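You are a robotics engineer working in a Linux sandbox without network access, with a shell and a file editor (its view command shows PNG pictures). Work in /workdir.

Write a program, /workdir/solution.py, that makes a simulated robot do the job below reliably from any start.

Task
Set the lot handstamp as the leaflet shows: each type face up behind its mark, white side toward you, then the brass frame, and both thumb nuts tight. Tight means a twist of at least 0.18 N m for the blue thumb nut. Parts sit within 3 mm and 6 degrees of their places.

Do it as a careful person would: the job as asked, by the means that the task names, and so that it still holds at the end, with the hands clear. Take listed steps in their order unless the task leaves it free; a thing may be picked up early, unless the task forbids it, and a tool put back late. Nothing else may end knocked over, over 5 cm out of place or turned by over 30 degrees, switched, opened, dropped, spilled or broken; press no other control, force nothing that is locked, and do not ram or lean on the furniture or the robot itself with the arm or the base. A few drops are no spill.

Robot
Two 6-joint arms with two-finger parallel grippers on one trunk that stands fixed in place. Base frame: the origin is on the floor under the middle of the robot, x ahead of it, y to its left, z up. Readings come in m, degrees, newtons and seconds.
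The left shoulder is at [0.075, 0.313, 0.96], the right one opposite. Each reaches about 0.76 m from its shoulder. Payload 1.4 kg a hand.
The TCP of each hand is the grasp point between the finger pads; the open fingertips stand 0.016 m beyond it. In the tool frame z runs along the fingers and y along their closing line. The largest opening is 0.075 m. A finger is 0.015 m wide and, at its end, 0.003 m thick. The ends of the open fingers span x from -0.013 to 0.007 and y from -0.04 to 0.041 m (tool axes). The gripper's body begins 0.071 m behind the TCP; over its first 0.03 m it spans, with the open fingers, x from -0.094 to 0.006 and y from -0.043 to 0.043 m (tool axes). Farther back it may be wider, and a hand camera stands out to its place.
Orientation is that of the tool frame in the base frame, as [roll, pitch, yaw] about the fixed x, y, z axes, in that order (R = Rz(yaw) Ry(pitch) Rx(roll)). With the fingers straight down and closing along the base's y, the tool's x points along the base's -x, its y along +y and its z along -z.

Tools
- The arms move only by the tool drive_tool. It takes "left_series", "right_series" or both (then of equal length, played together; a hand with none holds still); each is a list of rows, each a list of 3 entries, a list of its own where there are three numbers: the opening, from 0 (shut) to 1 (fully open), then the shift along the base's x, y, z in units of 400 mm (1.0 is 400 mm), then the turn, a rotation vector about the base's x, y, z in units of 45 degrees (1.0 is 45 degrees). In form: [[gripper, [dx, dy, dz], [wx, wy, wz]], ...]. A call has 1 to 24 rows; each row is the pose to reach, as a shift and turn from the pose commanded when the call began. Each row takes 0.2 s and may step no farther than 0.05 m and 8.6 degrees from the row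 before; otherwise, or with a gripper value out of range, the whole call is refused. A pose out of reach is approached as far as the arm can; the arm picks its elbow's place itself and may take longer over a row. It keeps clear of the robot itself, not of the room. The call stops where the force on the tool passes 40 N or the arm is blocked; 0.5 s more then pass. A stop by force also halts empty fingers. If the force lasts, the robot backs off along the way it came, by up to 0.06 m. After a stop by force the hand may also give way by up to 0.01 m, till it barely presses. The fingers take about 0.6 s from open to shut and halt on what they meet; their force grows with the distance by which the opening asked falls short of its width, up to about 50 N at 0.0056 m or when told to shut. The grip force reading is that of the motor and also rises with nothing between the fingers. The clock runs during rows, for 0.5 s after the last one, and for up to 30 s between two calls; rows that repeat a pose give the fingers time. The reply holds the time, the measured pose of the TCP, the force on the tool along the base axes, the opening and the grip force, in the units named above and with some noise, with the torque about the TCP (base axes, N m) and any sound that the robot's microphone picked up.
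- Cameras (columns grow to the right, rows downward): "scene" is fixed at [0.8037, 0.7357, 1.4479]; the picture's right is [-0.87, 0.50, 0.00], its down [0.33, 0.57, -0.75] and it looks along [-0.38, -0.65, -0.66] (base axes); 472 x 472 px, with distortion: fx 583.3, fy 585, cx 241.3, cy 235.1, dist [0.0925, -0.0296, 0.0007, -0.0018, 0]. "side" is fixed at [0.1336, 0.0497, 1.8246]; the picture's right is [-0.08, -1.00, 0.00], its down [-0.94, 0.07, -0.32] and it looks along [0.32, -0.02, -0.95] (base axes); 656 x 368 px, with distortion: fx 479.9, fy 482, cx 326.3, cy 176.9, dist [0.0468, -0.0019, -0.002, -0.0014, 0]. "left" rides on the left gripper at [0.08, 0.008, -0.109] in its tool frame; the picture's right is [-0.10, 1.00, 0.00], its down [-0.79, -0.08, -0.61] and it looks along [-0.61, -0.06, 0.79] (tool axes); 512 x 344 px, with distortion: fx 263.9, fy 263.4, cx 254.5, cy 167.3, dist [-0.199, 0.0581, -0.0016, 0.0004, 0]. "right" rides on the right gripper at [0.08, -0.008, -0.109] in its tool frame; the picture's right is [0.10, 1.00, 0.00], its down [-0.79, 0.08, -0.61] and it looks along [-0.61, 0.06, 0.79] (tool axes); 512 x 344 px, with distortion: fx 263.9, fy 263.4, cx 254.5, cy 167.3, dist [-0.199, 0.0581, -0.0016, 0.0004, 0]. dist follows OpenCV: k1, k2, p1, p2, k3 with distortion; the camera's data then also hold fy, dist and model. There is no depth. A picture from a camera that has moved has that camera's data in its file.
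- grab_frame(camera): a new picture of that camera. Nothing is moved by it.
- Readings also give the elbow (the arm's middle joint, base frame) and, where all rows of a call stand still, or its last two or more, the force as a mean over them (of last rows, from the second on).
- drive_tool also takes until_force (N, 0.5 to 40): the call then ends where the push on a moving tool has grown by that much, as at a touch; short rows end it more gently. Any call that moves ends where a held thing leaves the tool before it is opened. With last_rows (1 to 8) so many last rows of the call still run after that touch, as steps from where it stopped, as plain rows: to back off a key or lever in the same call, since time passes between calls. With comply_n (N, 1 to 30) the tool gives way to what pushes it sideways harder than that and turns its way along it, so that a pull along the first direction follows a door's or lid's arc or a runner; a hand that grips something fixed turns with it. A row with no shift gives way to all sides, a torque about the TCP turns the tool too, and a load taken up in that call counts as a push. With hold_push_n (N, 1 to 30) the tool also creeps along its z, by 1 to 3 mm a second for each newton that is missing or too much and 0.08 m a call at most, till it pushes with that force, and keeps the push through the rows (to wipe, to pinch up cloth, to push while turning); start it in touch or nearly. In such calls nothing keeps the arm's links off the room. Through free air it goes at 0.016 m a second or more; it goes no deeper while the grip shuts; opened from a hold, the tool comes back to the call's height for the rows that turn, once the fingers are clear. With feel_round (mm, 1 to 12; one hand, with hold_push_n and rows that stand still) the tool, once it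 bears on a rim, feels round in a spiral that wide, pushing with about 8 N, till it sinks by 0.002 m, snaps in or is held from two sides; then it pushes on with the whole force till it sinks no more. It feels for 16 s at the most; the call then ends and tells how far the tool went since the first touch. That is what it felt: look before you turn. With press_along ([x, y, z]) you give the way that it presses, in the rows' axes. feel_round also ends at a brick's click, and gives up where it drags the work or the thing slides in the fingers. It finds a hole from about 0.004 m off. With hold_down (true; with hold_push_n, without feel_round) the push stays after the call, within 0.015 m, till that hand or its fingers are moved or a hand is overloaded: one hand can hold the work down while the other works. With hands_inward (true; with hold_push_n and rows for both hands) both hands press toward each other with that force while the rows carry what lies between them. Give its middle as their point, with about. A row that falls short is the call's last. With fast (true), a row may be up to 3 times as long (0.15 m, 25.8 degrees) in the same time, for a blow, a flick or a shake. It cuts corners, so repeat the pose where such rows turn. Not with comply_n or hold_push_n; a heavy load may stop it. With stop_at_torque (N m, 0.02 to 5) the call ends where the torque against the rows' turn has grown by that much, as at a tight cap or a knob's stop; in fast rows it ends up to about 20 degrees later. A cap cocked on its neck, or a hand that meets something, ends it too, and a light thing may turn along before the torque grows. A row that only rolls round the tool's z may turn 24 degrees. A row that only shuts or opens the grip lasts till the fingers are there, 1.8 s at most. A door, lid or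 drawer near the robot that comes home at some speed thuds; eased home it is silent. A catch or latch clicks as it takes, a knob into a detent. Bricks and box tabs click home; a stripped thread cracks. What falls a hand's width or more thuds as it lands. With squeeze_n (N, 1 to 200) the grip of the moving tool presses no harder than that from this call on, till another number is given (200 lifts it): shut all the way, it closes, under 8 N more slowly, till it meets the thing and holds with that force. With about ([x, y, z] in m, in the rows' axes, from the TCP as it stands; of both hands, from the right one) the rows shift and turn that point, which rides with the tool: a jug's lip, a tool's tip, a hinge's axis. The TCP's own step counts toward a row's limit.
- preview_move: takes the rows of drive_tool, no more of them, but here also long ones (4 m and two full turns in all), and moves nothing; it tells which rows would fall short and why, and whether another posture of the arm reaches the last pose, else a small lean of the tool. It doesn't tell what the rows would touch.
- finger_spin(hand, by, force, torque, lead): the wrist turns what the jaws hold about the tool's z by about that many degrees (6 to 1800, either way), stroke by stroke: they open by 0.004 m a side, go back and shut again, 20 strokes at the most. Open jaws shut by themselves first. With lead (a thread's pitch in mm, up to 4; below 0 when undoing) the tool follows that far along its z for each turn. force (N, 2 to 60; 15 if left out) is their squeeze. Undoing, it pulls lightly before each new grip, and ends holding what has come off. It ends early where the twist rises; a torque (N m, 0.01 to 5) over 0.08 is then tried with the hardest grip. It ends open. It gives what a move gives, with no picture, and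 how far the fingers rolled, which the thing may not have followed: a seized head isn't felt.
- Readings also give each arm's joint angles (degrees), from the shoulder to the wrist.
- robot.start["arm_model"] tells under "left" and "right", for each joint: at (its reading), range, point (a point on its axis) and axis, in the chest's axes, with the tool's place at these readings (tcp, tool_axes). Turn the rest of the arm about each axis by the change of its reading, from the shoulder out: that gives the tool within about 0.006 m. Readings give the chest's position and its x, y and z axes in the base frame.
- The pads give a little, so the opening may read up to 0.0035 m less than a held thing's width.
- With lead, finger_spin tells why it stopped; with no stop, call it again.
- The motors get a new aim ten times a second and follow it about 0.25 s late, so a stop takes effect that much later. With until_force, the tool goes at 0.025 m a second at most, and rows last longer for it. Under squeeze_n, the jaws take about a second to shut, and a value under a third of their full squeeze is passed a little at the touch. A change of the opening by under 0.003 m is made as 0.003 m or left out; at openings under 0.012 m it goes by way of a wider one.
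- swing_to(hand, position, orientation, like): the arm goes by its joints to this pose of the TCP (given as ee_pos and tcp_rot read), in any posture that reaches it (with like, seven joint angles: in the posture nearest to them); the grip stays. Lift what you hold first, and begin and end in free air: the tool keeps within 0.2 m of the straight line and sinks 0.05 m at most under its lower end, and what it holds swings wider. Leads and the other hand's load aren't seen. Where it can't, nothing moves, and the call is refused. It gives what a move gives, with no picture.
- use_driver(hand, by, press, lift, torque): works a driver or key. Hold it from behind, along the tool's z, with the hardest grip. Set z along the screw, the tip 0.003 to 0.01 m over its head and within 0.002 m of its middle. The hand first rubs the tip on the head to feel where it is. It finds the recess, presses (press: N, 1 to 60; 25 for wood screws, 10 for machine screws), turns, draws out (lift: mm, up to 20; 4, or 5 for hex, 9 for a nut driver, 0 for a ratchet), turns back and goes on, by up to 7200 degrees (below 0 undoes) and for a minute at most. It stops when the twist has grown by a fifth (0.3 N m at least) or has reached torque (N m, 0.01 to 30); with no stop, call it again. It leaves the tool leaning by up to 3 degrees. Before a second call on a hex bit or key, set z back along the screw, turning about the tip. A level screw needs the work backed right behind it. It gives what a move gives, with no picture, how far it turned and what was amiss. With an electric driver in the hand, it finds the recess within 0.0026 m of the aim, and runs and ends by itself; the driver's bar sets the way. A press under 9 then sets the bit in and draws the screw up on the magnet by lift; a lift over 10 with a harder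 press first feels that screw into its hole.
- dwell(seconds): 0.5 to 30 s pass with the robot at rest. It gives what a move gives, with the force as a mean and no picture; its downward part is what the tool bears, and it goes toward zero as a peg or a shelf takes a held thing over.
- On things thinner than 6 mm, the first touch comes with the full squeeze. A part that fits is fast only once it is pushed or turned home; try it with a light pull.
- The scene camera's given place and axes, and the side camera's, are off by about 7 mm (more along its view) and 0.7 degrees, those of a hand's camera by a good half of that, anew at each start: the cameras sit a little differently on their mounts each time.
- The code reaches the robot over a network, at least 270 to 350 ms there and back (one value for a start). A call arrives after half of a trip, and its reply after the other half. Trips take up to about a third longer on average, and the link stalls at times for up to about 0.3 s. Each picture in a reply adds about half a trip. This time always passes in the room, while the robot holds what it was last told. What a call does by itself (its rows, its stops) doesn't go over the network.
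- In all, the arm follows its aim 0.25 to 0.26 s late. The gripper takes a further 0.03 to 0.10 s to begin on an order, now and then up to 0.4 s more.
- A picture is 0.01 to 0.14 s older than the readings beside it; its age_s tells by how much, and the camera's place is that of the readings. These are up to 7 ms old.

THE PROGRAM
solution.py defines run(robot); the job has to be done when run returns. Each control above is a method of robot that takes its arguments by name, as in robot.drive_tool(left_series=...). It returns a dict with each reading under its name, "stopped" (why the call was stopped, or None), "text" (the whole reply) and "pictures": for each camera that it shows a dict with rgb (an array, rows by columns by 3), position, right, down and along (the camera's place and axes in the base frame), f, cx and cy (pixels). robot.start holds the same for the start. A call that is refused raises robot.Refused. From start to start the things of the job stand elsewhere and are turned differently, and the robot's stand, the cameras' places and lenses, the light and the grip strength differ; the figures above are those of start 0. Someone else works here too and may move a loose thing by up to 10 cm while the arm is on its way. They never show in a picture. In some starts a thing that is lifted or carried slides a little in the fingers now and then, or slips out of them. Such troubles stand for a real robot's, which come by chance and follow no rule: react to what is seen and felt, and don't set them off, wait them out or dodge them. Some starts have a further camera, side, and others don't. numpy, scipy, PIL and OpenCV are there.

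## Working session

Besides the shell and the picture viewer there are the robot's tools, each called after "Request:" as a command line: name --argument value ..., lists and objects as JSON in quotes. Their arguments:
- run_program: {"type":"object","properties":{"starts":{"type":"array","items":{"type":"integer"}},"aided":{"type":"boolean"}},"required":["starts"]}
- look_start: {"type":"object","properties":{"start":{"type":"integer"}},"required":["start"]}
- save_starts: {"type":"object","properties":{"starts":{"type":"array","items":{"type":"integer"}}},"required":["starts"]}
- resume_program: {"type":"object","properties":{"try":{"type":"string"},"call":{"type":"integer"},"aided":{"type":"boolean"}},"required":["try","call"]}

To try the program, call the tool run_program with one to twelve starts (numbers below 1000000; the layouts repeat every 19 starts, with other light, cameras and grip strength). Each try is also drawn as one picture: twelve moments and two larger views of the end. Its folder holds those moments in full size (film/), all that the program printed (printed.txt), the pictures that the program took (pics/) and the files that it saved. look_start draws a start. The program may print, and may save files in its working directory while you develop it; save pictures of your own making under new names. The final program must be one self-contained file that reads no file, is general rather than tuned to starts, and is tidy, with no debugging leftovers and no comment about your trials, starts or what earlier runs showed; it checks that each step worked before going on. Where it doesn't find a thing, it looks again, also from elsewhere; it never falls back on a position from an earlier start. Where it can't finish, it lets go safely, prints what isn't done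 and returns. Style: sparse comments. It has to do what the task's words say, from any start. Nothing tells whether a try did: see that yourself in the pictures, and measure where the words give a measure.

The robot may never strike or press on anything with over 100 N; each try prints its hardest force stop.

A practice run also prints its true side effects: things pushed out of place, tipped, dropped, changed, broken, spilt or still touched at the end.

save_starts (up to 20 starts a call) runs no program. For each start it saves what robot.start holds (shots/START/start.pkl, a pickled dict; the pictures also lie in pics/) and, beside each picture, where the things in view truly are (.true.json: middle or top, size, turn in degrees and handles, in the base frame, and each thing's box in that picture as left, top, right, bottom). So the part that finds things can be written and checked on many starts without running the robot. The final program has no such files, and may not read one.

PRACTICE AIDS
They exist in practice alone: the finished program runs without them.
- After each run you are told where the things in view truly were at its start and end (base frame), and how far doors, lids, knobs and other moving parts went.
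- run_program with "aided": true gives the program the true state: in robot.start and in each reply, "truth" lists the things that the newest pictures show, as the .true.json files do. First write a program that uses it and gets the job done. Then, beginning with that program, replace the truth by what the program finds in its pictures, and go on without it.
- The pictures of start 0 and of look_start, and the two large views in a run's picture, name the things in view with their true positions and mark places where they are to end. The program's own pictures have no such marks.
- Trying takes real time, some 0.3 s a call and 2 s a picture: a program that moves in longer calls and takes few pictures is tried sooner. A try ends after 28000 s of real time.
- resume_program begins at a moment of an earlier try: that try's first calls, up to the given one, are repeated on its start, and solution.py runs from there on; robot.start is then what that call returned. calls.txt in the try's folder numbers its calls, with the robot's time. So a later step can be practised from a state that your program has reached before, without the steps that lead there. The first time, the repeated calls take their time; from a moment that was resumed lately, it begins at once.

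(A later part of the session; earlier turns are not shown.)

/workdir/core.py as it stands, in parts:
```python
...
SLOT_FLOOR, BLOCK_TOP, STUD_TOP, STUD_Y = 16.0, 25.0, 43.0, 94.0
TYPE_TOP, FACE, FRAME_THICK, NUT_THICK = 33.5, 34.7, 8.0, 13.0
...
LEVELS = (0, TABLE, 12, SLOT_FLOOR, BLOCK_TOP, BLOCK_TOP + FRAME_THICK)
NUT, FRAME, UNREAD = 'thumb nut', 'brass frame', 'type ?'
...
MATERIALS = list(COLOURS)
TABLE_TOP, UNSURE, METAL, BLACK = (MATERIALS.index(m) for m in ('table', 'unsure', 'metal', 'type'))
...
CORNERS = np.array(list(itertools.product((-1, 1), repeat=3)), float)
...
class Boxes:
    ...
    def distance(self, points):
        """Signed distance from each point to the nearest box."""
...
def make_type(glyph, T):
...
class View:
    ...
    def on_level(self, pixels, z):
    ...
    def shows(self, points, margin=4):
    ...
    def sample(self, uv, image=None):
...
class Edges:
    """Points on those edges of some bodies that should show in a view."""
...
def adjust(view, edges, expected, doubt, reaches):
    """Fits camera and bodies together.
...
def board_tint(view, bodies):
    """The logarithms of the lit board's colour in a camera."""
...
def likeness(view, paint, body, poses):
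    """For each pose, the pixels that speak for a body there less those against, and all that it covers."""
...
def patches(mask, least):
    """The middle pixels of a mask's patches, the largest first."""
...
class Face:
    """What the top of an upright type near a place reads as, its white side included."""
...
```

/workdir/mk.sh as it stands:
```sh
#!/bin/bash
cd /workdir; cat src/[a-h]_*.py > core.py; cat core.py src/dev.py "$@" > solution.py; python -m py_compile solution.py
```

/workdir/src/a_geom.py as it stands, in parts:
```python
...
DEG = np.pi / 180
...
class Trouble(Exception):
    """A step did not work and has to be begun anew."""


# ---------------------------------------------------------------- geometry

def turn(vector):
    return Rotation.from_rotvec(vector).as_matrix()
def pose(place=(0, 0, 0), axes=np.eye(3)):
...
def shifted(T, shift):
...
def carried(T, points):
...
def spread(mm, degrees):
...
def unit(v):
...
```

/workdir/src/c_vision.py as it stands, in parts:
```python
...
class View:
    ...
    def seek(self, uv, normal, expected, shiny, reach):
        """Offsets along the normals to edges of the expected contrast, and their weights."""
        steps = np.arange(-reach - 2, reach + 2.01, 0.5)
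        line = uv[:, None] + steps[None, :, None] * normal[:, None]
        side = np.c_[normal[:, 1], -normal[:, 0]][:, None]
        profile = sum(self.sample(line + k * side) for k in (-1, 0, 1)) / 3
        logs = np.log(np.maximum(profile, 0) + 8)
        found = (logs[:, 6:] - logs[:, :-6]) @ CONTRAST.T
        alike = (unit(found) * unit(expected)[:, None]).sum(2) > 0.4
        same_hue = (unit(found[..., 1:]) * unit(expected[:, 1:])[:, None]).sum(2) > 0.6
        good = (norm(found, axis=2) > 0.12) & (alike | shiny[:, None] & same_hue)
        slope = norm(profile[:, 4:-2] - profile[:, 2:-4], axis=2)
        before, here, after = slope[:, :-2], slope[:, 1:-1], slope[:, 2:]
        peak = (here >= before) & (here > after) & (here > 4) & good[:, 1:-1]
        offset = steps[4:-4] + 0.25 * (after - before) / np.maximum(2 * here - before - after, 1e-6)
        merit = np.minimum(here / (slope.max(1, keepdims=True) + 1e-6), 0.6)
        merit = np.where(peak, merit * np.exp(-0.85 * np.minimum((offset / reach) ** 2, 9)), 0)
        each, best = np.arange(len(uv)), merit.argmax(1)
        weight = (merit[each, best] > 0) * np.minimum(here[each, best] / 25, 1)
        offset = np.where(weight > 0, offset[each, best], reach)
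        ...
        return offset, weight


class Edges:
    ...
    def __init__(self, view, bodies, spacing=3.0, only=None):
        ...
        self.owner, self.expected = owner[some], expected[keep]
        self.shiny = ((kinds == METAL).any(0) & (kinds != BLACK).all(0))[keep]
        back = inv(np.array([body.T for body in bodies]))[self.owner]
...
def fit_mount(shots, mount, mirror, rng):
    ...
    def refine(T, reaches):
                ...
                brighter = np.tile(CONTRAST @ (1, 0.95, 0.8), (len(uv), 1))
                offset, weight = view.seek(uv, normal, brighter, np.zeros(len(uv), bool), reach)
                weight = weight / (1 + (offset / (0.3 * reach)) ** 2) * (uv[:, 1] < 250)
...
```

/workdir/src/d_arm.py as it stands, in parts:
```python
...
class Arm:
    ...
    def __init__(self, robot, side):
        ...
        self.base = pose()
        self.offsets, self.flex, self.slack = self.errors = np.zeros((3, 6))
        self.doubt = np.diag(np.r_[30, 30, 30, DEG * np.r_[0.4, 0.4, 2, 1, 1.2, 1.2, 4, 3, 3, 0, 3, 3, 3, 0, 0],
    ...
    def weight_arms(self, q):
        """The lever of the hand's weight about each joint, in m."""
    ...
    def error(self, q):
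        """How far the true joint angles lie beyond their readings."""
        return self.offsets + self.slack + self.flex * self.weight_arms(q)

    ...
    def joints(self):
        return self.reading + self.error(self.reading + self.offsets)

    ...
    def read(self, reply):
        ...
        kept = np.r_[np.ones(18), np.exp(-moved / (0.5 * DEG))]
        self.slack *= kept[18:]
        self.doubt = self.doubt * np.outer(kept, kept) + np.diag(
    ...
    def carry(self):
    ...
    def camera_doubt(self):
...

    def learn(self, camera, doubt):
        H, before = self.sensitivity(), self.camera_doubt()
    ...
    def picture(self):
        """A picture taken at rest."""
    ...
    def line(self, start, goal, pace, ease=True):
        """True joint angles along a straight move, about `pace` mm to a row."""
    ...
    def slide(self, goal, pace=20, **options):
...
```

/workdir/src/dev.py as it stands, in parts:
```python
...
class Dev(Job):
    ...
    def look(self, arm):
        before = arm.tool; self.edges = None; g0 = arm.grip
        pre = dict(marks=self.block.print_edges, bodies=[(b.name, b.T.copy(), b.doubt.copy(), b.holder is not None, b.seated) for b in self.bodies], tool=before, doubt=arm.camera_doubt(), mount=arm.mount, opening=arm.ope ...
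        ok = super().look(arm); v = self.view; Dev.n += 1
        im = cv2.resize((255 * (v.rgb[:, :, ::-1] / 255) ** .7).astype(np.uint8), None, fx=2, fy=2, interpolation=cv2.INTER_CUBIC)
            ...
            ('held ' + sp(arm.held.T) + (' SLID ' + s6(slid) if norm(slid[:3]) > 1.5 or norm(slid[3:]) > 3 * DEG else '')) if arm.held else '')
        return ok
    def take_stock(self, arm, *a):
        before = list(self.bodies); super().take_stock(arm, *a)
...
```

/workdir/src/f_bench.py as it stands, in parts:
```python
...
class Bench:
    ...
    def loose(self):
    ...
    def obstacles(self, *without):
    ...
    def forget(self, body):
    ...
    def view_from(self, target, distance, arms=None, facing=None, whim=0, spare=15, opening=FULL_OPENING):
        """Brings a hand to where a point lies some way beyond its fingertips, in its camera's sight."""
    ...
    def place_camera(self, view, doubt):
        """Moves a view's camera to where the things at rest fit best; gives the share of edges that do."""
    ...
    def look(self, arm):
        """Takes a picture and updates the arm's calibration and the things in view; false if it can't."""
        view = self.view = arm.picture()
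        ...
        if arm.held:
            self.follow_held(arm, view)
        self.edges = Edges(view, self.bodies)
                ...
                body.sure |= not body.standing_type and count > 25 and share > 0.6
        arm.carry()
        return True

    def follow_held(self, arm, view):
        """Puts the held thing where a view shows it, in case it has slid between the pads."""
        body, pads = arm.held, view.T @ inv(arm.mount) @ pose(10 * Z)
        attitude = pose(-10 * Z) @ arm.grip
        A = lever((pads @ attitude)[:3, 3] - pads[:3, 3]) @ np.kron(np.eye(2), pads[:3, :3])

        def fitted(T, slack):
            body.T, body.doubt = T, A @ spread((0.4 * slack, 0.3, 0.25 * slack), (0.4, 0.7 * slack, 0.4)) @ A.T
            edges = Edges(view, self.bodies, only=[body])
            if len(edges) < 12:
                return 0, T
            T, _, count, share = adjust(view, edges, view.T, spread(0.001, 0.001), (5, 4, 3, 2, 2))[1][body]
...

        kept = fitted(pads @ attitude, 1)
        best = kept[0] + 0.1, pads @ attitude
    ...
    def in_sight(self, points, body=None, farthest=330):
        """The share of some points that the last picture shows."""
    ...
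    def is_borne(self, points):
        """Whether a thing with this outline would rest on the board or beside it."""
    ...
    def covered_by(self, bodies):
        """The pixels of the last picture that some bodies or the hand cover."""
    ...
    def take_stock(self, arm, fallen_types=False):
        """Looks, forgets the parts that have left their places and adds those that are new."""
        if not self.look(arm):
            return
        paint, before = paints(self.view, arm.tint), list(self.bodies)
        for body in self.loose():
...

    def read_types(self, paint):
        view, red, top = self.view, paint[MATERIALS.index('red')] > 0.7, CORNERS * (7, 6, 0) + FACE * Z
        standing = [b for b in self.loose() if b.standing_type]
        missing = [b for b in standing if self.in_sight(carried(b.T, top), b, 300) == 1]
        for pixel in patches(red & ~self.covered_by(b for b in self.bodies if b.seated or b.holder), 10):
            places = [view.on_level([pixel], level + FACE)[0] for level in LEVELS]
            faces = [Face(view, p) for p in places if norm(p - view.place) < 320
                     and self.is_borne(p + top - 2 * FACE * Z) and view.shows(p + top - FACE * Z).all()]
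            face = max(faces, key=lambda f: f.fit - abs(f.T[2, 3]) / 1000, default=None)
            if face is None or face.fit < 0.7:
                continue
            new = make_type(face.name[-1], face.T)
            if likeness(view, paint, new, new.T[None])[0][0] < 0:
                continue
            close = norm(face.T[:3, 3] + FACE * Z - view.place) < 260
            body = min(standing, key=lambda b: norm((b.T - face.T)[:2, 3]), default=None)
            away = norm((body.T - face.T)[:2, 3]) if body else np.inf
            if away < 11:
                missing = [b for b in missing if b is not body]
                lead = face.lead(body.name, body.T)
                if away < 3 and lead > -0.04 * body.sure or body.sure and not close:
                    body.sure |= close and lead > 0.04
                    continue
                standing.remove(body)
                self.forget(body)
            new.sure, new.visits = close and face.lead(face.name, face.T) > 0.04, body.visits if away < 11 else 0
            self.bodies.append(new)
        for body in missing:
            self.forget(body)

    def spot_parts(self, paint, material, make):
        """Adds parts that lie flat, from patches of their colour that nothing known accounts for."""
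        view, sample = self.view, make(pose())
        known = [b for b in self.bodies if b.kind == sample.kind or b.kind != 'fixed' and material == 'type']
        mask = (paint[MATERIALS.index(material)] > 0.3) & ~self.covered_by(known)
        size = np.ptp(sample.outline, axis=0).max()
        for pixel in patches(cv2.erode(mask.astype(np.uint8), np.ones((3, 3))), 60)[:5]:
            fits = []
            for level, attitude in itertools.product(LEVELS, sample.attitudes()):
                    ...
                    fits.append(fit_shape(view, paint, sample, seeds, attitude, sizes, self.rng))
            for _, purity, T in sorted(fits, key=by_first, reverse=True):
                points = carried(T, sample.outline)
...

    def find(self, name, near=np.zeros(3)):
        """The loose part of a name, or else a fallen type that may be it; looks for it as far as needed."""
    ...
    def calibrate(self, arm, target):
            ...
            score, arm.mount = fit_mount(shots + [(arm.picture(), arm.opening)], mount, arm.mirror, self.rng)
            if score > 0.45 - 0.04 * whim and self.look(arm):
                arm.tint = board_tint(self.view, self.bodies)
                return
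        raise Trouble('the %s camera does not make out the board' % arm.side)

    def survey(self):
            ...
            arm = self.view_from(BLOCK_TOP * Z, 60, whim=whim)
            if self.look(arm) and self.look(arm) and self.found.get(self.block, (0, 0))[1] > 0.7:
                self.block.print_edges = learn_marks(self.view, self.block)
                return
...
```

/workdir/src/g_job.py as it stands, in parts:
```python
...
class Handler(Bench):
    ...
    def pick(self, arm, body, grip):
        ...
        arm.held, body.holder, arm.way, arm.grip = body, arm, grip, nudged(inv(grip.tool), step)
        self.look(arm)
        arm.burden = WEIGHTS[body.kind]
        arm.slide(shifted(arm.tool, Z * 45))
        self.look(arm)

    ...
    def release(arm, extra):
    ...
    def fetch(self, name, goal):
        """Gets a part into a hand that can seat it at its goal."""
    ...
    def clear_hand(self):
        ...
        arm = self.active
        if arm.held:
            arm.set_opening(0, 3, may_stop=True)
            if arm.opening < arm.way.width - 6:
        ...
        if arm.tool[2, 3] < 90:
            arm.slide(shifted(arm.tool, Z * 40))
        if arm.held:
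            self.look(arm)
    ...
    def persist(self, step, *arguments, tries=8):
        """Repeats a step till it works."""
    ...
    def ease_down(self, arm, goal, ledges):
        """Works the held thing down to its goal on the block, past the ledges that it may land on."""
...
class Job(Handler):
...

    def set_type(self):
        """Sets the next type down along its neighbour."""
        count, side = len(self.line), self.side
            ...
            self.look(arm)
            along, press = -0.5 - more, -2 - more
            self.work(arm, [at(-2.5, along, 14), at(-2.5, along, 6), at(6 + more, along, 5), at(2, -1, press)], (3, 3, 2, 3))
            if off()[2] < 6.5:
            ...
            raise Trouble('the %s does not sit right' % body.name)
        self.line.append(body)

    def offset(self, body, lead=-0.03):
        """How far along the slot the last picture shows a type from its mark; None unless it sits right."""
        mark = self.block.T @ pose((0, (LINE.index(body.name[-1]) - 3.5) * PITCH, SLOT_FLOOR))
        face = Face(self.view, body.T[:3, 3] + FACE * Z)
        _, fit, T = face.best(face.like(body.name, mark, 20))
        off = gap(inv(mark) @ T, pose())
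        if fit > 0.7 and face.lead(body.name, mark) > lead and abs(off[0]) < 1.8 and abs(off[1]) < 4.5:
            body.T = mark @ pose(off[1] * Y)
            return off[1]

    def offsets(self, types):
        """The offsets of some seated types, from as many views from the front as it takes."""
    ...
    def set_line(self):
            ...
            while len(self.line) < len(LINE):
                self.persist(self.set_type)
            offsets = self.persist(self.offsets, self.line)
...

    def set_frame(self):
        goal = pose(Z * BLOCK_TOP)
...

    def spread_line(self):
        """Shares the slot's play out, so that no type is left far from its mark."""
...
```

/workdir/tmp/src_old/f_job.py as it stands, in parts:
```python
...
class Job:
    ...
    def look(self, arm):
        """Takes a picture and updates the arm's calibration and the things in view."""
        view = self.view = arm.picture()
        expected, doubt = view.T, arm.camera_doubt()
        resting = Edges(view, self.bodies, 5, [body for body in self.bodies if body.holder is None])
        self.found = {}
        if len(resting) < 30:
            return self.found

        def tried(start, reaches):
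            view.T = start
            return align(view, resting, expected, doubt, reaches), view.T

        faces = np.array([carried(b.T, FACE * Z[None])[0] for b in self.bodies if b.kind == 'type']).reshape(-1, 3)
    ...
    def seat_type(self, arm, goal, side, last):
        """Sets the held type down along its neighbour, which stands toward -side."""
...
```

```bash
cd /workdir; cat > tmp/ed.py <<'E'
class Ed:
    def __init__(s,p): s.p='/workdir/src/'+p; s.s=open(s.p).read()
    def __enter__(s): return s
    def __call__(s,a,b):
        assert s.s.count(a)==1,(s.s.count(a),a)
        s.s=s.s.replace(a,b)
    def between(s,a,b,new):
        i=s.s.index(a); j=s.s.index(b,i+1); s.s=s.s[:i]+new+s.s[j:]
    def __exit__(s,t,*a):
        if t is None: open(s.p,'w').write(s.s)
E
PYTHONPATH=tmp python - <<'E'
from ed import Ed
with Ed('d_arm.py') as rep:
    rep("self.offsets, self.flex, self.slack = self.errors = np.zeros((3, 6))","self.errors = np.zeros((3, 6))")
    rep("        return self.offsets + self.slack + self.flex * self.weight_arms(q)","        offsets, flex, slack = self.errors\n        return offsets + flex * self.weight_arms(q) + slack")
    rep("self.error(self.reading + self.offsets)","self.error(self.reading + self.errors[0])")
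    rep("self.slack *= kept[18:]","self.errors[2] *= kept[18:]")
    rep("    def learn(self","    def distrust(self):\n        self.doubt[6:12, 6:12] += DEG ** 2 * np.eye(6)\n\n    def learn(self")
with Ed('c_vision.py') as rep:
    rep("(alike | shiny[:, None] & same_hue)","(alike | (shiny != 0)[:, None] & same_hue | (shiny[:, None] * found[..., 0] > 0.7))")
    rep("self.shiny = ((kinds == METAL).any(0) & (kinds != BLACK).all(0))[keep]","self.shiny = (np.dot((-1, 0, 0, 1), kinds == METAL) * (kinds != BLACK).all(0))[keep]")
    rep("np.zeros(len(uv), bool), reach)","np.zeros(len(uv)), reach)")
with Ed('f_bench.py') as rep:
    rep.between('''        """Takes a picture and updates the arm's calibration''',"        if arm.held:\n            self.follow_held",'''        """Takes a picture and updates the arm's calibration and the things in view."""
        view = self.view = arm.picture()
        expected, self.found = view.T, {}
        for _ in range(2):
            view.T, doubt = expected, arm.camera_doubt()
            self.share = self.place_camera(view, doubt)
            if self.share > 0.45:
                break
            arm.distrust()
        else:
            raise Unseen('the %s camera does not make out the board' % arm.side)
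''')
    rep("        arm.carry()\n        return True\n","        arm.carry()\n")
    rep("        if not self.look(arm):\n            return\n","        self.look(arm)\n")
    rep("""            if score > 0.45 - 0.04 * whim and self.look(arm):
                arm.tint = board_tint(self.view, self.bodies)
                return
""","""            if score > 0.45 - 0.04 * whim:
                with contextlib.suppress(Unseen):
                    self.look(arm)
                    arm.tint = board_tint(self.view, self.bodies)
                    return
""")
    rep("""            if self.look(arm) and self.look(arm) and self.found.get(self.block, (0, 0))[1] > 0.7:
""","""            self.look(arm)
            self.look(arm)
            if self.found.get(self.block, (0, 0))[1] > 0.7:
""")
with Ed('a_geom.py') as rep:
    rep('''begun anew."""\n''','''begun anew."""\n\n\nclass Unseen(Trouble):\n    """A picture could not be made out."""\n''')
with Ed('dev.py') as rep:
    rep("        ok = super().look(arm); v = self.view","        try: super().look(arm); ok = True\n        except Unseen: ok = False\n        v = self.view")
    rep("        return ok\n","        if not ok: raise Unseen('unseen')\n")
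    rep("tint=arm.tint, grip=arm.grip)","tint=arm.tint, grip=arm.grip, reading=arm.reading)")
E
grep -n "self.look(" src/g_job.py
```

```text
92:        self.look(arm)
95:        self.look(arm)
157:            self.look(arm)
202:        self.look(arm)
206:                self.look(arm)
208:                self.look(arm)
255:        self.look(arm)
258:            self.look(arm)
263:                self.look(arm)
274:        if not (self.look(arm) and self.offset(body) is not None) and self.offsets([body])[0] is None:
294:            if unread and self.look(self.view_from(np.mean([b.middle for b in unread], 0) + 12 * Z, 50, facing=0, whim=whim)):
333:            if self.look(arm) and self.found.get(frame, (0, 0))[1] > 0.55:
359:            self.look(arm)
414:                if self.look(arm) and self.found.get(nut, (0, 0))[1] > 0.45:
```

```bash
cd /workdir; python tmp/mm.py tmp/m.png 2 0.75 0 runs/033_start100/k010.jpg runs/033_start100/k012.jpg runs/033_start111/k009.jpg runs/033_start100/k037.jpg
```

```text
(no output)
```

View /workdir/tmp/m.png

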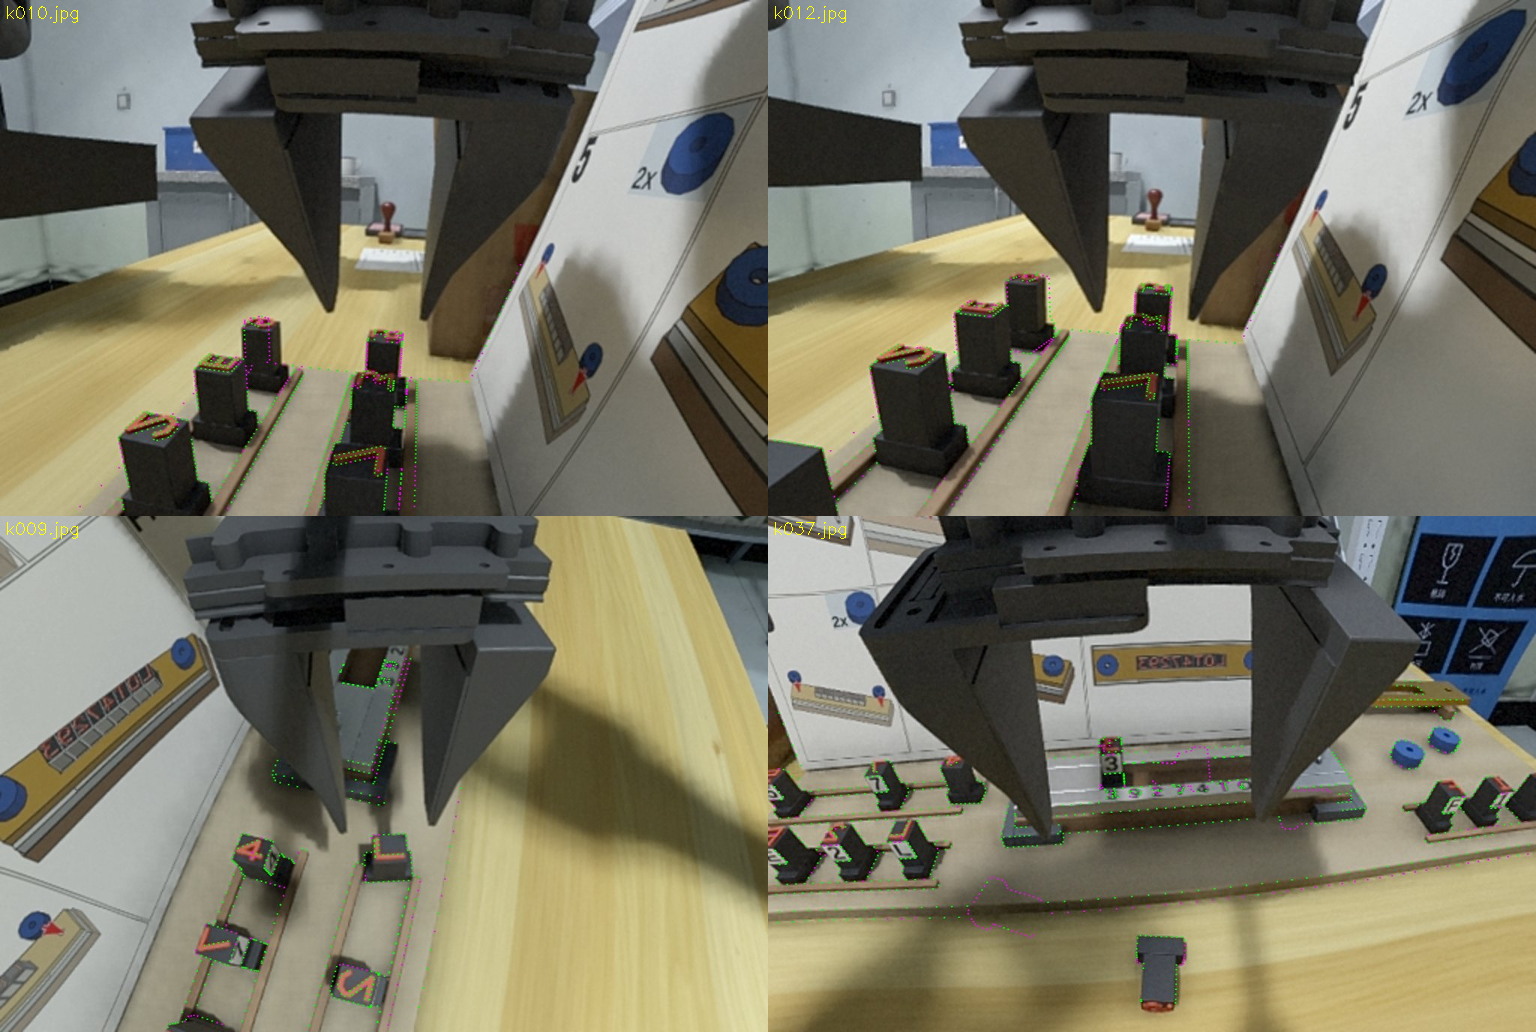

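```bash
cd /workdir; PYTHONPATH=tmp python - <<'E'
from ed import Ed
with Ed('f_bench.py') as rep:
    rep.between("        def fitted(T, slack):","        kept = fitted",'''        def fitted(T, slack):
            body.T, body.doubt = T, A @ spread((0.4 * slack, 0.3, 0.25 * slack), (0.4, 0.7 * slack, 0.4)) @ A.T
            return self.fit_alone(body)

''')
    rep('''    def follow_held(self, arm, view):
        """Puts the held thing where a view shows it, in case it has slid between the pads."""
        body, pads = arm.held, view.T @ inv(arm.mount) @ pose(10 * Z)
''','''    def fit_alone(self, body):
        """How well one body's edges can be fitted to the last picture, and its pose then."""
        edges = Edges(self.view, [b for b in self.bodies if b is not body] + [body], only=[body])
        if len(edges) < 12:
            return 0, body.T
        T, _, count, share = adjust(self.view, edges, self.view.T, spread(0.001, 0.001), (5, 4, 3, 2, 2))[1][body]
        return share * min(count / 25, 1), T

    def follow_held(self, arm):
        """Puts the held thing where the last picture shows it, in case it has slid between the pads."""
        body, view = arm.held, self.view
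        pads = view.T @ inv(arm.mount) @ pose(10 * Z)
''')
    rep("self.follow_held(arm, view)","self.follow_held(arm)")
    rep.between("    def read_types(self","    def spot_parts",'''    def read_types(self, paint):
        view, red, top = self.view, paint[MATERIALS.index('red')] > 0.7, CORNERS * (7, 6, 0)

        def legible(place, farthest=320, flattest=0.55):
            sight = view.place - place
            return norm(sight) < farthest and unit(sight)[2] > flattest and view.shows(place + top).all()

        standing = [b for b in self.loose() if b.standing_type]
        missing = [b for b in standing if legible(b.T[:3, 3] + FACE * Z, 300)
                   and self.in_sight(b.T[:3, 3] + FACE * Z + top, b) == 1 and self.found.get(b, (0, 0))[1] < 0.6]
        for pixel in patches(red & ~self.covered_by(b for b in self.bodies if b.seated or b.holder), 10):
            places = [view.on_level([pixel], level + FACE)[0] for level in LEVELS]
            faces = [Face(view, p) for p in places if legible(p) and self.is_borne(p + top - FACE * Z)]
            face = max(faces, key=lambda f: f.fit - abs(f.T[2, 3]) / 1000, default=None)
            if face is None or face.fit < 0.7:
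                continue
            new, close = make_type(face.name[-1], face.T), legible(face.T[:3, 3] + FACE * Z, 260, 0.65)
            body = min(standing, key=lambda b: norm((b.T - face.T)[:2, 3]), default=None)
            away = norm((body.T - face.T)[:2, 3]) if body else np.inf
            if away < 11:
                missing = [b for b in missing if b is not body]
                lead = face.lead(body.name, body.T)
                if away < 3 and lead > -0.04 * body.sure or body.sure and not close:
                    body.sure |= close and lead > 0.04
                    continue
                standing.remove(body)
                self.forget(body)
                new.visits = body.visits
            elif likeness(view, paint, new, new.T[None])[0][0] < 0 and self.fit_alone(new)[0] < 0.6:
                continue
            new.sure = close and face.lead(face.name, face.T) > 0.04
            for twin in self.loose():
                twin.sure &= twin.name != new.name
            self.bodies.append(new)
        for body in missing:
            self.forget(body)

''')
    rep.between("            for _, purity, T in sorted(fits","    def find(self",'''            best = 0.5, None
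            for _, purity, T in sorted(fits, key=by_first, reverse=True)[:4]:
                points = carried(T, sample.outline)
                if (purity > 0.4 and self.is_borne(points) and self.in_sight(points, farthest=400) > 0.5
                        and self.obstacles(self.board, self.block).distance(points).min() > -3):
                    best = max(best, self.fit_alone(make(T)), key=by_first)
            if best[1] is not None:
                self.bodies.append(make(best[1]))

''')
with Ed('g_job.py') as rep:
    rep("    def set_type(self):\n","    def seat_type(self):\n")
    rep("            along, press = -0.5 - more, -2 - more\n","            along, press = (-0.5 - more if count else 5), -2 - more\n")
    rep.between("        arm.slide(shifted(arm.tool, Z * 40))\n        if not (self.look(arm) and","    def offset(self",'''        self.line.append(body)
        arm.slide(shifted(arm.tool, Z * 40))

    def set_type(self, count):
        if len(self.line) == count:
            self.seat_type()
        body = self.line[-1]
        self.look(self.active)
        if self.offset(body) is None and self.offsets([body])[0] is None:
            self.forget(self.line.pop())
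            raise Trouble('the %s does not sit right' % body.name)

''')
    rep('''            if unread and self.look(self.view_from(np.mean([b.middle for b in unread], 0) + 12 * Z, 50, facing=0, whim=whim)):
''','''            if unread:
                self.look(self.view_from(np.mean([b.middle for b in unread], 0) + 12 * Z, 50, facing=0, whim=whim))
''')
    rep("self.persist(self.set_type)","self.persist(self.set_type, len(self.line))")
    rep.between("    def set_frame(self):","    def spread_line",'''    def lay_frame(self):
        goal = pose(Z * BLOCK_TOP)
        arm = self.fetch(FRAME, self.block.T @ goal)
        frame = arm.held
        self.ease_down(arm, goal, [(24.5, 21), (18, 14.5), (0, 2.5)])
        self.release(arm, 10)
        frame.T, frame.doubt, frame.seated = self.block.T @ goal, spread((0.7, 0.7, 1), (0.5, 0.5, 0.4)), True
        self.frame, self.block.doubt = frame, spread((1, 1, 0.05), (0.02, 0.02, 0.4))
        for body in self.line:
            body.doubt = spread((0.7, 1.5, 0.1), 0.4)
        arm.slide(shifted(arm.tool, Z * 45))

    def set_frame(self):
        if self.frame is None:
            self.lay_frame()
        frame = self.frame
        for whim in (0, 4, 8):
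            self.look(self.view_from(frame.middle, 80, whim=whim) if whim else self.active)
            off = carried(inv(self.block.T) @ frame.T, frame.outline) - frame.outline - BLOCK_TOP * Z
            if self.found.get(frame, (0, 0))[1] > 0.55 and np.abs(off).max() < 2.5:
                return
        self.frame = None
        self.forget(frame)
        raise Trouble('the frame does not lie flat on the block')

''')
    rep("                if self.look(arm) and self.found.get(nut, (0, 0))[1] > 0.45:","                self.look(arm)\n                if self.found.get(nut, (0, 0))[1] > 0.45:")
E
./mk.sh; cat tmp/v3.py | head -30
```

```text
exec(open('/workdir/tmp/lk.py').read())
for run,n in RUNS:
    B=true_bodies(n); j=job(n); j.bodies+=[make_type('?',pose((*p,0))) for p in RACK_PLACES]
    for k in (1,2,4,5,6,7):
        v,p=load(run,k); a=j.arms[k>3]
        if k in (1,4): a.tint=board_tint(v,j.bodies); continue
        j.view=v; j.look=lambda a:True; t=time.time(); before=list(j.bodies); j.take_stock(a); out=[]
        for b in j.bodies:
            if b not in before:
                tb=B[b.name[-1]] if b.standing_type else min([x for x in B.values() if x.kind==b.kind],key=lambda x:norm(x.middle-b.middle))
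                e=gap(b.T,tb.T); out.append('%s%s'%(b.name.split()[-1],'!' if b.sure else '')+('' if norm(e[:3])<2 and (abs(e[5])<5*DEG or b.kind=='nut') else s6(e)))
        print(n,k,' '.join(out),'gone',[b.name for b in before if b not in j.bodies and b.name!=UNREAD],'blank',sum(b.name==UNREAD for b in j.bodies),'%.1fs'%(time.time()-t))
```

Request:
run_program --starts '[100,111]'

```text
start 100: the program ran to its end; ended at 1569 s after 670 calls; force stops 0; side effects: none; picture: runs/035_start100/film.png
truly, at the start (base frame, m): figure nine type middle [0.383, 0.205, 0.74], turned -90.0 degrees; figure two type middle [0.383, 0.117, 0.74], turned -90.0 degrees; letter l type middle [0.383, 0.073, 0.74], turned -90.0 degrees; figure three type middle [0.445, 0.161, 0.74], turned -90.0 degrees; figure seven type middle [0.445, 0.117, 0.74], turned -90.0 degrees; figure four type middle [0.445, 0.058, 0.74], turned 176.0 degrees; letter t type middle [0.383, -0.361, 0.74], turned -90.0 degrees; letter o type middle [0.383, -0.405, 0.74], turned -90.0 degrees; brass clamp frame middle [0.543, -0.313, 0.738], turned -90.0 degrees; blue thumb nut middle [0.453, -0.295, 0.728], turned -90.0 degrees; blue thumb nut middle [0.471, -0.35, 0.728], turned -124.0 degrees; packing carton front flap middle [0.47, 0.365, 0.87], turned to 6.0 degrees (shut -90.0, open 60.0); packing carton left flap middle [0.53, 0.45, 0.866], turned to 7.0 degrees (shut -90.0, open 60.0); packing carton right flap middle [0.53, 0.28, 0.866], turned to 5.0 degrees (shut -90.0, open 60.0); packing carton back flap middle [0.589, 0.365, 0.87], turned to 4.0 degrees (shut -90.0, open 60.0); packing carton middle [0.53, 0.365, 0.773], turned -90.0 degrees
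truly, at the end (base frame, m): figure nine type middle [0.428, -0.065, 0.756], turned -91.0 degrees; figure two type middle [0.428, -0.078, 0.756], turned -91.0 degrees; letter l type middle [0.427, -0.149, 0.756], turned -90.0 degrees; figure three type middle [0.428, -0.051, 0.756], turned -90.0 degrees; figure seven type middle [0.427, -0.094, 0.756], turned -90.0 degrees; figure four type middle [0.427, -0.107, 0.756], turned -90.0 degrees; letter t type middle [0.427, -0.121, 0.756], turned -90.0 degrees; letter o type middle [0.427, -0.135, 0.756], turned -90.0 degrees; brass clamp frame middle [0.427, -0.098, 0.752], turned -90.0 degrees; blue thumb nut middle [0.428, -0.005, 0.762], turned 82.0 degrees; blue thumb nut middle [0.427, -0.193, 0.762], turned -173.0 degrees; packing carton front flap middle [0.47, 0.365, 0.87], turned to 6.0 degrees (shut -90.0, open 60.0); packing carton left flap middle [0.53, 0.45, 0.866], turned to 7.0 degrees (shut -90.0, open 60.0); figure one type middle [0.383, -0.317, 0.74], turned -90.0 degrees; dispatch card middle [0.43, 0.6, 0.71], turned -87.0 degrees; letter f type middle [0.383, -0.273, 0.74], turned -90.0 degrees
truly, parts that move: packing carton front flap turns from -90 (shut) to 60 (open) degrees: 6 at the start, 6 to 6 on the way, 6 at the end; packing carton left flap turns from -90 (shut) to 60 (open) degrees: 7 at the start, 7 to 7 on the way, 7 at the end; packing carton right flap turns from -90 (shut) to 60 (open) degrees: 5 at the start, 5 to 5 on the way, 5 at the end; packing carton back flap turns from -90 (shut) to 60 (open) degrees: 4 at the start, 4 to 4 on the way, 4 at the end
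Trouble: unseen
Trouble: the line does not read right
The handstamp is set.

start 111: the program ran to its end; ended at 1639 s after 696 calls; force stops 0; side effects: ls type nine is still touched; picture: runs/035_start111/film.png
truly, at the start (base frame, m): figure nine type middle [0.483, 0.405, 0.74], turned -90.0 degrees; figure two type middle [0.483, 0.317, 0.74], turned -90.0 degrees; letter l type middle [0.483, 0.257, 0.741], turned 107.0 degrees; figure three type middle [0.545, 0.361, 0.74], turned -90.0 degrees; figure seven type middle [0.545, 0.317, 0.74], turned -90.0 degrees; figure four type middle [0.545, 0.273, 0.74], turned -90.0 degrees; letter t type middle [0.483, -0.161, 0.74], turned -90.0 degrees; letter o type middle [0.483, -0.205, 0.74], turned -90.0 degrees; brass clamp frame middle [0.643, -0.113, 0.738], turned -90.0 degrees; blue thumb nut middle [0.553, -0.095, 0.728], turned -90.0 degrees; blue thumb nut middle [0.545, -0.173, 0.728], turned 131.0 degrees; packing carton front flap middle [0.57, 0.565, 0.87], turned to 6.0 degrees (shut -90.0, open 60.0); letter e type middle [0.483, 0.361, 0.74], turned -90.0 degrees; packing carton left flap middle [0.63, 0.65, 0.866], turned to 7.0 degrees (shut -90.0, open 60.0); packing carton right flap middle [0.63, 0.481, 0.866], turned to 5.0 degrees (shut -90.0, open 60.0); figure five type middle [0.545, 0.405, 0.74], turned -90.0 degrees
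truly, at the end (base frame, m): figure nine type middle [0.528, 0.132, 0.798], turned -90.0 degrees; figure two type middle [0.528, 0.118, 0.756], turned -90.0 degrees; letter l type middle [0.528, 0.049, 0.756], turned -90.0 degrees; figure three type middle [0.469, 0.1, 0.74], turned -91.0 degrees; figure seven type middle [0.524, 0.104, 0.754], turned -90.0 degrees; figure four type middle [0.523, 0.09, 0.759], turned -90.0 degrees; letter t type middle [0.528, 0.076, 0.756], turned -90.0 degrees; letter o type middle [0.528, 0.062, 0.756], turned -90.0 degrees; brass clamp frame middle [0.644, -0.114, 0.738], turned -90.0 degrees; blue thumb nut middle [0.554, -0.096, 0.728], turned -90.0 degrees; blue thumb nut middle [0.546, -0.174, 0.728], turned 131.0 degrees; handstamp block middle [0.528, 0.098, 0.744], turned -90.0 degrees; stamp board middle [0.594, 0.099, 0.722], turned -90.0 degrees; stamp leaflet middle [0.666, 0.217, 0.867], turned -91.0 degrees; letter f type middle [0.483, -0.074, 0.74], turned -90.0 degrees; letter e type middle [0.483, 0.36, 0.74], turned -90.0 degrees
truly, parts that move: packing carton front flap turns from -90 (shut) to 60 (open) degrees: 6 at the start, 6 to 6 on the way, 6 at the end; packing carton left flap turns from -90 (shut) to 60 (open) degrees: 7 at the start, 7 to 7 on the way, 7 at the end; packing carton right flap turns from -90 (shut) to 60 (open) degrees: 5 at the start, 5 to 5 on the way, 5 at the end
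Trouble: the type T would not go into the slot
Trouble: the type 7 would not go into the slot
Trouble: the type 2 does not sit right
Trouble: the type 2 would not go into the slot
Trouble: the type 9 would not go into the slot
Trouble: the type 3 would not go into the slot
Stopped: a pose is out of the left hand's reach
Trouble: a pose is out of the left hand's reach
Trouble: a pose is out of the left hand's reach
Trouble: a pose is out of the left hand's reach
Stopped: a pose is out of the left hand's reach
Not done: type 9, type 3, brass frame, 2 tight nuts
```

```bash
cd /workdir; grep -n "done\|>>" runs/035_start100/trace.txt | cut -c1-150; awk '/pick .* type T/{f=1} f' runs/035_start111/trace.txt | cut -c1-190 | head -75
```

```text
19:done survey clock 47 cpu 11
21:done choose_side clock 47 cpu 11
40:done set_type clock 115 cpu 6
44:>> Trouble: unseen
61:done set_type clock 178 cpu 10
76:done set_type clock 225 cpu 5
91:done set_type clock 274 cpu 5
117:done set_type clock 364 cpu 9
136:done set_type clock 424 cpu 4
153:done set_type clock 471 cpu 3
169:done set_type clock 530 cpu 3
181:done offsets clock 535 cpu 3
212:done set_frame clock 692 cpu 5
231:>> Trouble: the line does not read right
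265:done spread_line clock 746 cpu 14
339:done fit_nut clock 1120 cpu 9
441:done fit_nut clock 1563 cpu 5
444:done clear_hand clock 1564 cpu 0
446:done park clock 1568 cpu 0
447:>> The handstamp is set.
  pick right type T[-44.0 -259.9 -1.9 | -0.6 0.1 -0.1] y0 t0 c0.0
    k034 r t207 0.80 [1.0 -0.7 0.3 | 0.0 -0.2 -0.2] block:84/150 T:77/79 
    k035 r t210 0.80 [-0.6 1.1 0.4 | 0.1 0.1 0.1] block:82/95 1:75/89 T:73/128 nut:100/23 
     send 2 [-41.2 -259.8 34.6 | -0.2 -0.5 0.0] F[-0.4, 0.0, 1.3] M[0.02, 0.01, -0.02] o13.3 f17
    k036 r t215 0.79 [-0.5 0.4 -0.7 | 0.0 0.2 0.1] block:84/69 1:72/108 T:81/65 nut:81/17 held [-42.6 -259.3 -2.6 | -0.2 -0.0 0.1]
    k037 r t218 0.83 [-0.2 0.3 -0.9 | -0.0 0.1 0.0] block:80/138 1:93/67 T:76/84 held [-40.7 -258.9 42.2 | -0.5 0.1 0.2]
  put right [-112.0 -40.0 -12.0 | 0.0 0.0 150.0]
    k038 r t225 0.76 [0.9 -1.6 0.6 | -0.3 -0.2 -0.2] block:76/255 T:87/84 held [-111.4 -43.2 23.0 | -1.3 0.7 149.5]
    k039 r t232 0.81 [-2.0 1.6 0.1 | -0.1 0.0 0.3] block:84/210 T:91/138 
  pick left type T[-112.1 -39.2 -11.9 | -0.5 0.5 149.5] y90 t10 c0.5
    k040 l t245 0.80 [-0.0 0.6 1.1 | 0.1 0.2 0.2] block:86/167 T:61/50 
    k041 l t245 0.81 [-0.0 -0.1 0.1 | 0.0 0.0 -0.0] block:86/166 T:61/51 
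   stock -type F[-45.0 -172.8 -0.1 | -0.8 -0.0 -0.2] +type 4[-41.0 -175.3 0.0 | 0.0 0.0 48.0]
    k042 l t248 0.74 [-0.0 0.8 -0.5 | 0.1 0.1 0.0] block:83/198 T:57/67 
     send 2 [-116.1 -40.7 21.4 | 10.5 6.5 -119.4] F[1.3, -0.9, 0.5] M[-0.01, 0.03, -0.02] o15.5 f17
    k043 l t252 0.78 [-0.1 0.6 -0.9 | -0.0 -0.0 0.0] block:82/160 T:66/37 held [-114.6 -36.6 -15.7 | -0.8 -4.9 150.3] SLID [-2.7 -0.2 -0.9 | 0.1 3.0 -0.0]
    k044 l t255 0.83 [0.2 -0.9 -0.6 | -0.1 -0.0 -0.1] block:83/189 T:74/51 held [-114.6 -37.9 27.5 | -0.1 -3.2 150.2]
    k045 l t264 0.75 [-1.1 -2.6 -0.6 | -0.3 0.1 -0.1] block:69/170 L:80/47 O:69/42 T:76/38 held [-2.6 -20.2 61.6 | -0.1 3.8 -0.3]
    k046 l t266 0.70 [-1.0 0.3 0.2 | 0.1 0.2 -0.2] block:68/178 L:78/60 O:52/51 T:84/32 held [-2.7 -16.5 33.9 | 0.3 4.4 0.2]
     work [0.4 -23.2 14.3 | 0.2 4.5 -0.1] F[1.1, 0.2, 0.0] M[0.03, 0.04, -0.03] o15.5 f16
     work [-1.0 -23.2 12.3 | 0.0 0.5 0.0] F[1.7, -0.2, 2.4] M[-0.04, 0.01, 0.01] o15.5 f16
    k047 l t287 0.71 [1.4 2.3 0.4 | -0.4 0.1 0.1] block:64/168 L:79/71 O:77/41 T:31/24 held [0.3 -21.0 12.7 | -0.3 0.6 0.3]
    k048 l t289 0.77 [-1.5 -1.7 -0.2 | 0.1 0.1 -0.1] block:75/163 L:75/61 O:58/40 T:88/32 held [-5.2 -19.6 31.8 | 0.5 4.2 -0.1]
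     work [1.0 -22.8 17.0 | 0.3 4.5 -0.2] F[0.4, -0.6, -0.4] M[0.01, 0.04, 0.02] o15.5 f16
     work [-0.9 -23.4 12.3 | 0.1 0.7 0.0] F[-1.4, 1.3, 3.7] M[-0.01, -0.04, -0.04] o15.5 f16
    k049 l t312 0.71 [1.2 2.3 0.5 | -0.2 0.0 0.1] block:61/168 L:78/63 O:68/40 T:25/25 held [0.2 -21.1 12.8 | -0.1 0.7 0.3]
    k050 l t316 0.70 [-1.3 -2.1 0.0 | 0.1 0.1 -0.1] block:71/161 L:76/61 O:52/42 T:88/32 held [-5.5 -20.4 30.9 | 0.5 4.3 0.1]
     work [0.6 -21.7 14.4 | 0.4 4.4 -0.1] F[1.3, -0.4, 0.8] M[0.02, 0.01, 0.03] o15.5 f16
     work [-1.2 -23.1 12.5 | -0.1 0.8 -0.1] F[0.7, 0.5, 4.4] M[-0.01, -0.05, 0.0] o15.5 f16
    k051 l t340 0.71 [1.4 1.9 0.5 | -0.2 0.0 0.1] block:56/169 L:74/62 O:66/40 T:36/27 held [0.1 -21.2 13.1 | -0.2 0.9 0.2]
    k052 l t344 0.70 [-1.5 -1.6 -0.8 | 0.1 0.1 -0.1] block:71/166 L:71/62 O:58/44 T:88/31 held [-3.2 -20.0 33.3 | 0.1 4.1 0.1]
     work [1.3 -21.5 16.0 | 0.3 4.4 0.0] F[1.2, -0.6, -0.2] M[0.04, 0.03, 0.0] o15.5 f16
     work [-0.9 -23.0 12.6 | -0.0 0.7 0.1] F[0.7, 1.8, 3.7] M[-0.01, -0.05, -0.04] o15.5 f16
    k053 l t373 0.71 [1.3 1.7 0.5 | -0.2 -0.0 0.1] block:60/169 L:74/63 O:71/39 T:21/25 held [0.2 -21.3 13.2 | -0.2 0.7 0.3]
    k054 l t376 0.71 [-1.4 -1.7 -0.1 | 0.0 0.1 -0.3] block:70/163 L:85/61 O:62/42 T:88/31 held [-4.2 -20.8 32.3 | 0.4 4.0 -0.2]
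     work [1.0 -21.1 14.6 | 0.3 4.4 0.2] F[1.3, -0.4, 2.4] M[0.1, 0.04, 0.02] o15.5 f17
     work [-0.8 -23.2 12.6 | -0.1 0.6 0.0] F[0.4, 2.2, 4.4] M[0.02, 0.03, -0.02] o15.5 f16
    k055 l t410 0.79 [1.1 1.8 0.4 | -0.2 0.0 0.2] block:59/165 L:74/63 O:73/40 T:35/28 held [0.2 -21.3 13.1 | -0.3 0.6 0.4]
>> Trouble: the type T would not go into the slot
  clear_hand
     send 3 [0.5 -19.5 49.5 | -6.2 7.4 90.2] F[1.0, 1.5, 4.0] M[0.01, -0.01, -0.03] o15.5 f16
    k056 l t414 0.75 [0.1 -0.3 -0.4 | 0.2 -0.0 0.1] block:71/192 L:75/45 O:50/36 T:91/35 held [0.3 -20.5 50.1 | 0.2 0.7 0.5]
  put left [-56.0 0.0 0.0 | 0.0 0.0 0.0]
    k057 l t417 0.85 [-0.7 -2.5 1.2 | 0.2 -0.0 -0.1] block:87/379 O:75/61 T:100/42 held [-57.8 -2.3 35.0 | 0.5 0.4 -0.3]
    k058 l t424 0.89 [0.5 0.6 -0.0 | 0.1 -0.1 0.1] block:82/318 T:88/44 
  pick left type T[-56.5 -0.3 0.0 | -0.1 0.0 0.1] y90 t10 c0.5
    k059 l t427 0.88 [-0.4 -0.6 0.1 | 0.1 -0.1 -0.1] block:85/325 T:88/41 
    k060 l t429 0.87 [-0.3 0.0 0.3 | 0.2 -0.0 -0.0] block:87/337 L:69/126 O:70/78 T:100/51 
     send 2 [-56.2 2.2 38.5 | -7.8 8.5 89.6] F[0.5, 1.2, 0.1] M[-0.02, 0.02, 0.02] o15.5 f16
    k061 l t436 0.87 [-0.3 0.3 -0.4 | 0.2 0.1 0.1] block:80/388 L:66/147 O:68/105 T:100/30 held [-56.7 -1.0 1.1 | -0.3 0.5 -0.0]
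    k062 l t439 0.89 [0.8 0.5 0.3 | -0.0 -0.1 0.1] block:90/377 T:100/35 held [-56.6 -0.7 47.3 | 0.1 0.2 -0.0]
    k063 l t443 0.73 [-0.8 -0.5 -1.7 | 0.1 0.1 -0.2] block:70/175 L:74/45 O:59/44 T:60/33 held [-3.9 -19.3 58.4 | 0.2 4.3 -0.2]
    k064 l t447 0.66 [-0.3 0.2 -1.5 | 0.0 0.1 -0.0] block:65/170 L:76/57 O:47/51 T:94/26 held [-2.7 -19.3 31.1 | -0.4 4.2 0.0]
     work [-0.2 -22.5 18.5 | 0.2 4.7 -0.0] F[1.6, -0.3, 0.1] M[0.0, 0.0, 0.01] o15.5 f16
     work [-0.5 -24.0 16.5 | -0.2 0.6 0.1] F[-3.4, 1.1, 3.4] M[0.07, -0.03, -0.01] o15.5 f16
    k065 l t466 0.72 [1.0 2.3 0.1 | -0.1 0.0 0.3] block:63/171 L:72/55 O:66/37 T:78/24 held [0.5 -21.7 16.7 | -0.3 0.5 0.5]
    k066 l t470 0.80 [0.3 -0.3 -0.2 | -0.1 -0.0 0.0] block:84/195 L:84/41 O:62/36 T:72/18 
  offset type T[-0.1 -21.4 16.0 | 0.0 0.0 0.1] -> -0.2
done set_type clock 470 cpu 14
checkpoint c207 call 207
  view_from [ -41.  -175.3   18.7] 55
    k067 r t480 0.74 [1.8 -1.4 0.7 | 0.3 -0.1 0.1] block:96/60 
    k068 r t480 0.86 [0.0 -0.0 0.0 | 0.0 0.0 0.0] block:92/60 
   stock -type 4[-41.0 -175.3 0.0 | 0.0 0.0 48.0] +type F[-44.7 -172.4 -0.9 | -0.4 0.2 -0.0]!
  view_from [ 17.1 173.1  18.5] 55
    k069 l t491 0.83 [1.0 0.3 0.3 | -0.0 -0.6 -0.0] block:88/298 4:90/91 
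  view_from [ 17.1 173.1  18.8] 55
    k070 l t497 0.83 [-0.8 -2.0 -0.8 | 0.0 0.2 -0.4] block:88/390 4:74/67 
  pick left type 4[17.1 173.1 0.0 | -0.2 0.2 -0.0] y90 t10 c1.2
    k071 l t506 0.66 [0.2 1.1 0.2 | -0.1 -0.1 -0.2] block:33/26 4:78/22 
    k072 l t509 0.66 [-0.3 -0.3 -0.2 | 0.0 0.1 -0.1] block:20/27 4:89/31 7:84/26 
     send 2 [16.3 176.9 32.5 | -8.0 8.0 89.7] F[1.0, 0.5, -0.1] M[0.01, 0.03, 0.02] o15.5 f16
    k073 l t515 0.51 [-0.8 -0.4 -1.1 | 0.2 0.2 -0.1] block:24/35 2:76/74 4:84/40 7:100/8 held [15.4 171.3 -1.3 | -1.7 0.1 -0.1] SLID [-1.6 0.1 -4.0 | 0.2 1.7 -0.0]
    k074 l t518 0.53 [0.0 0.5 -0.7 | 0.1 0.0 0.1] block:17/26 4:77/42 7:86/9 held [17.1 171.8 41.2 | -1.3 0.1 -0.0]
    k075 l t522 0.69 [-0.4 0.7 -0.6 | 0.1 0.3 0.4] block:69/198 4:82/48 O:71/44 T:58/32 held [-0.0 -3.7 60.9 | 0.4 3.4 0.7]
```

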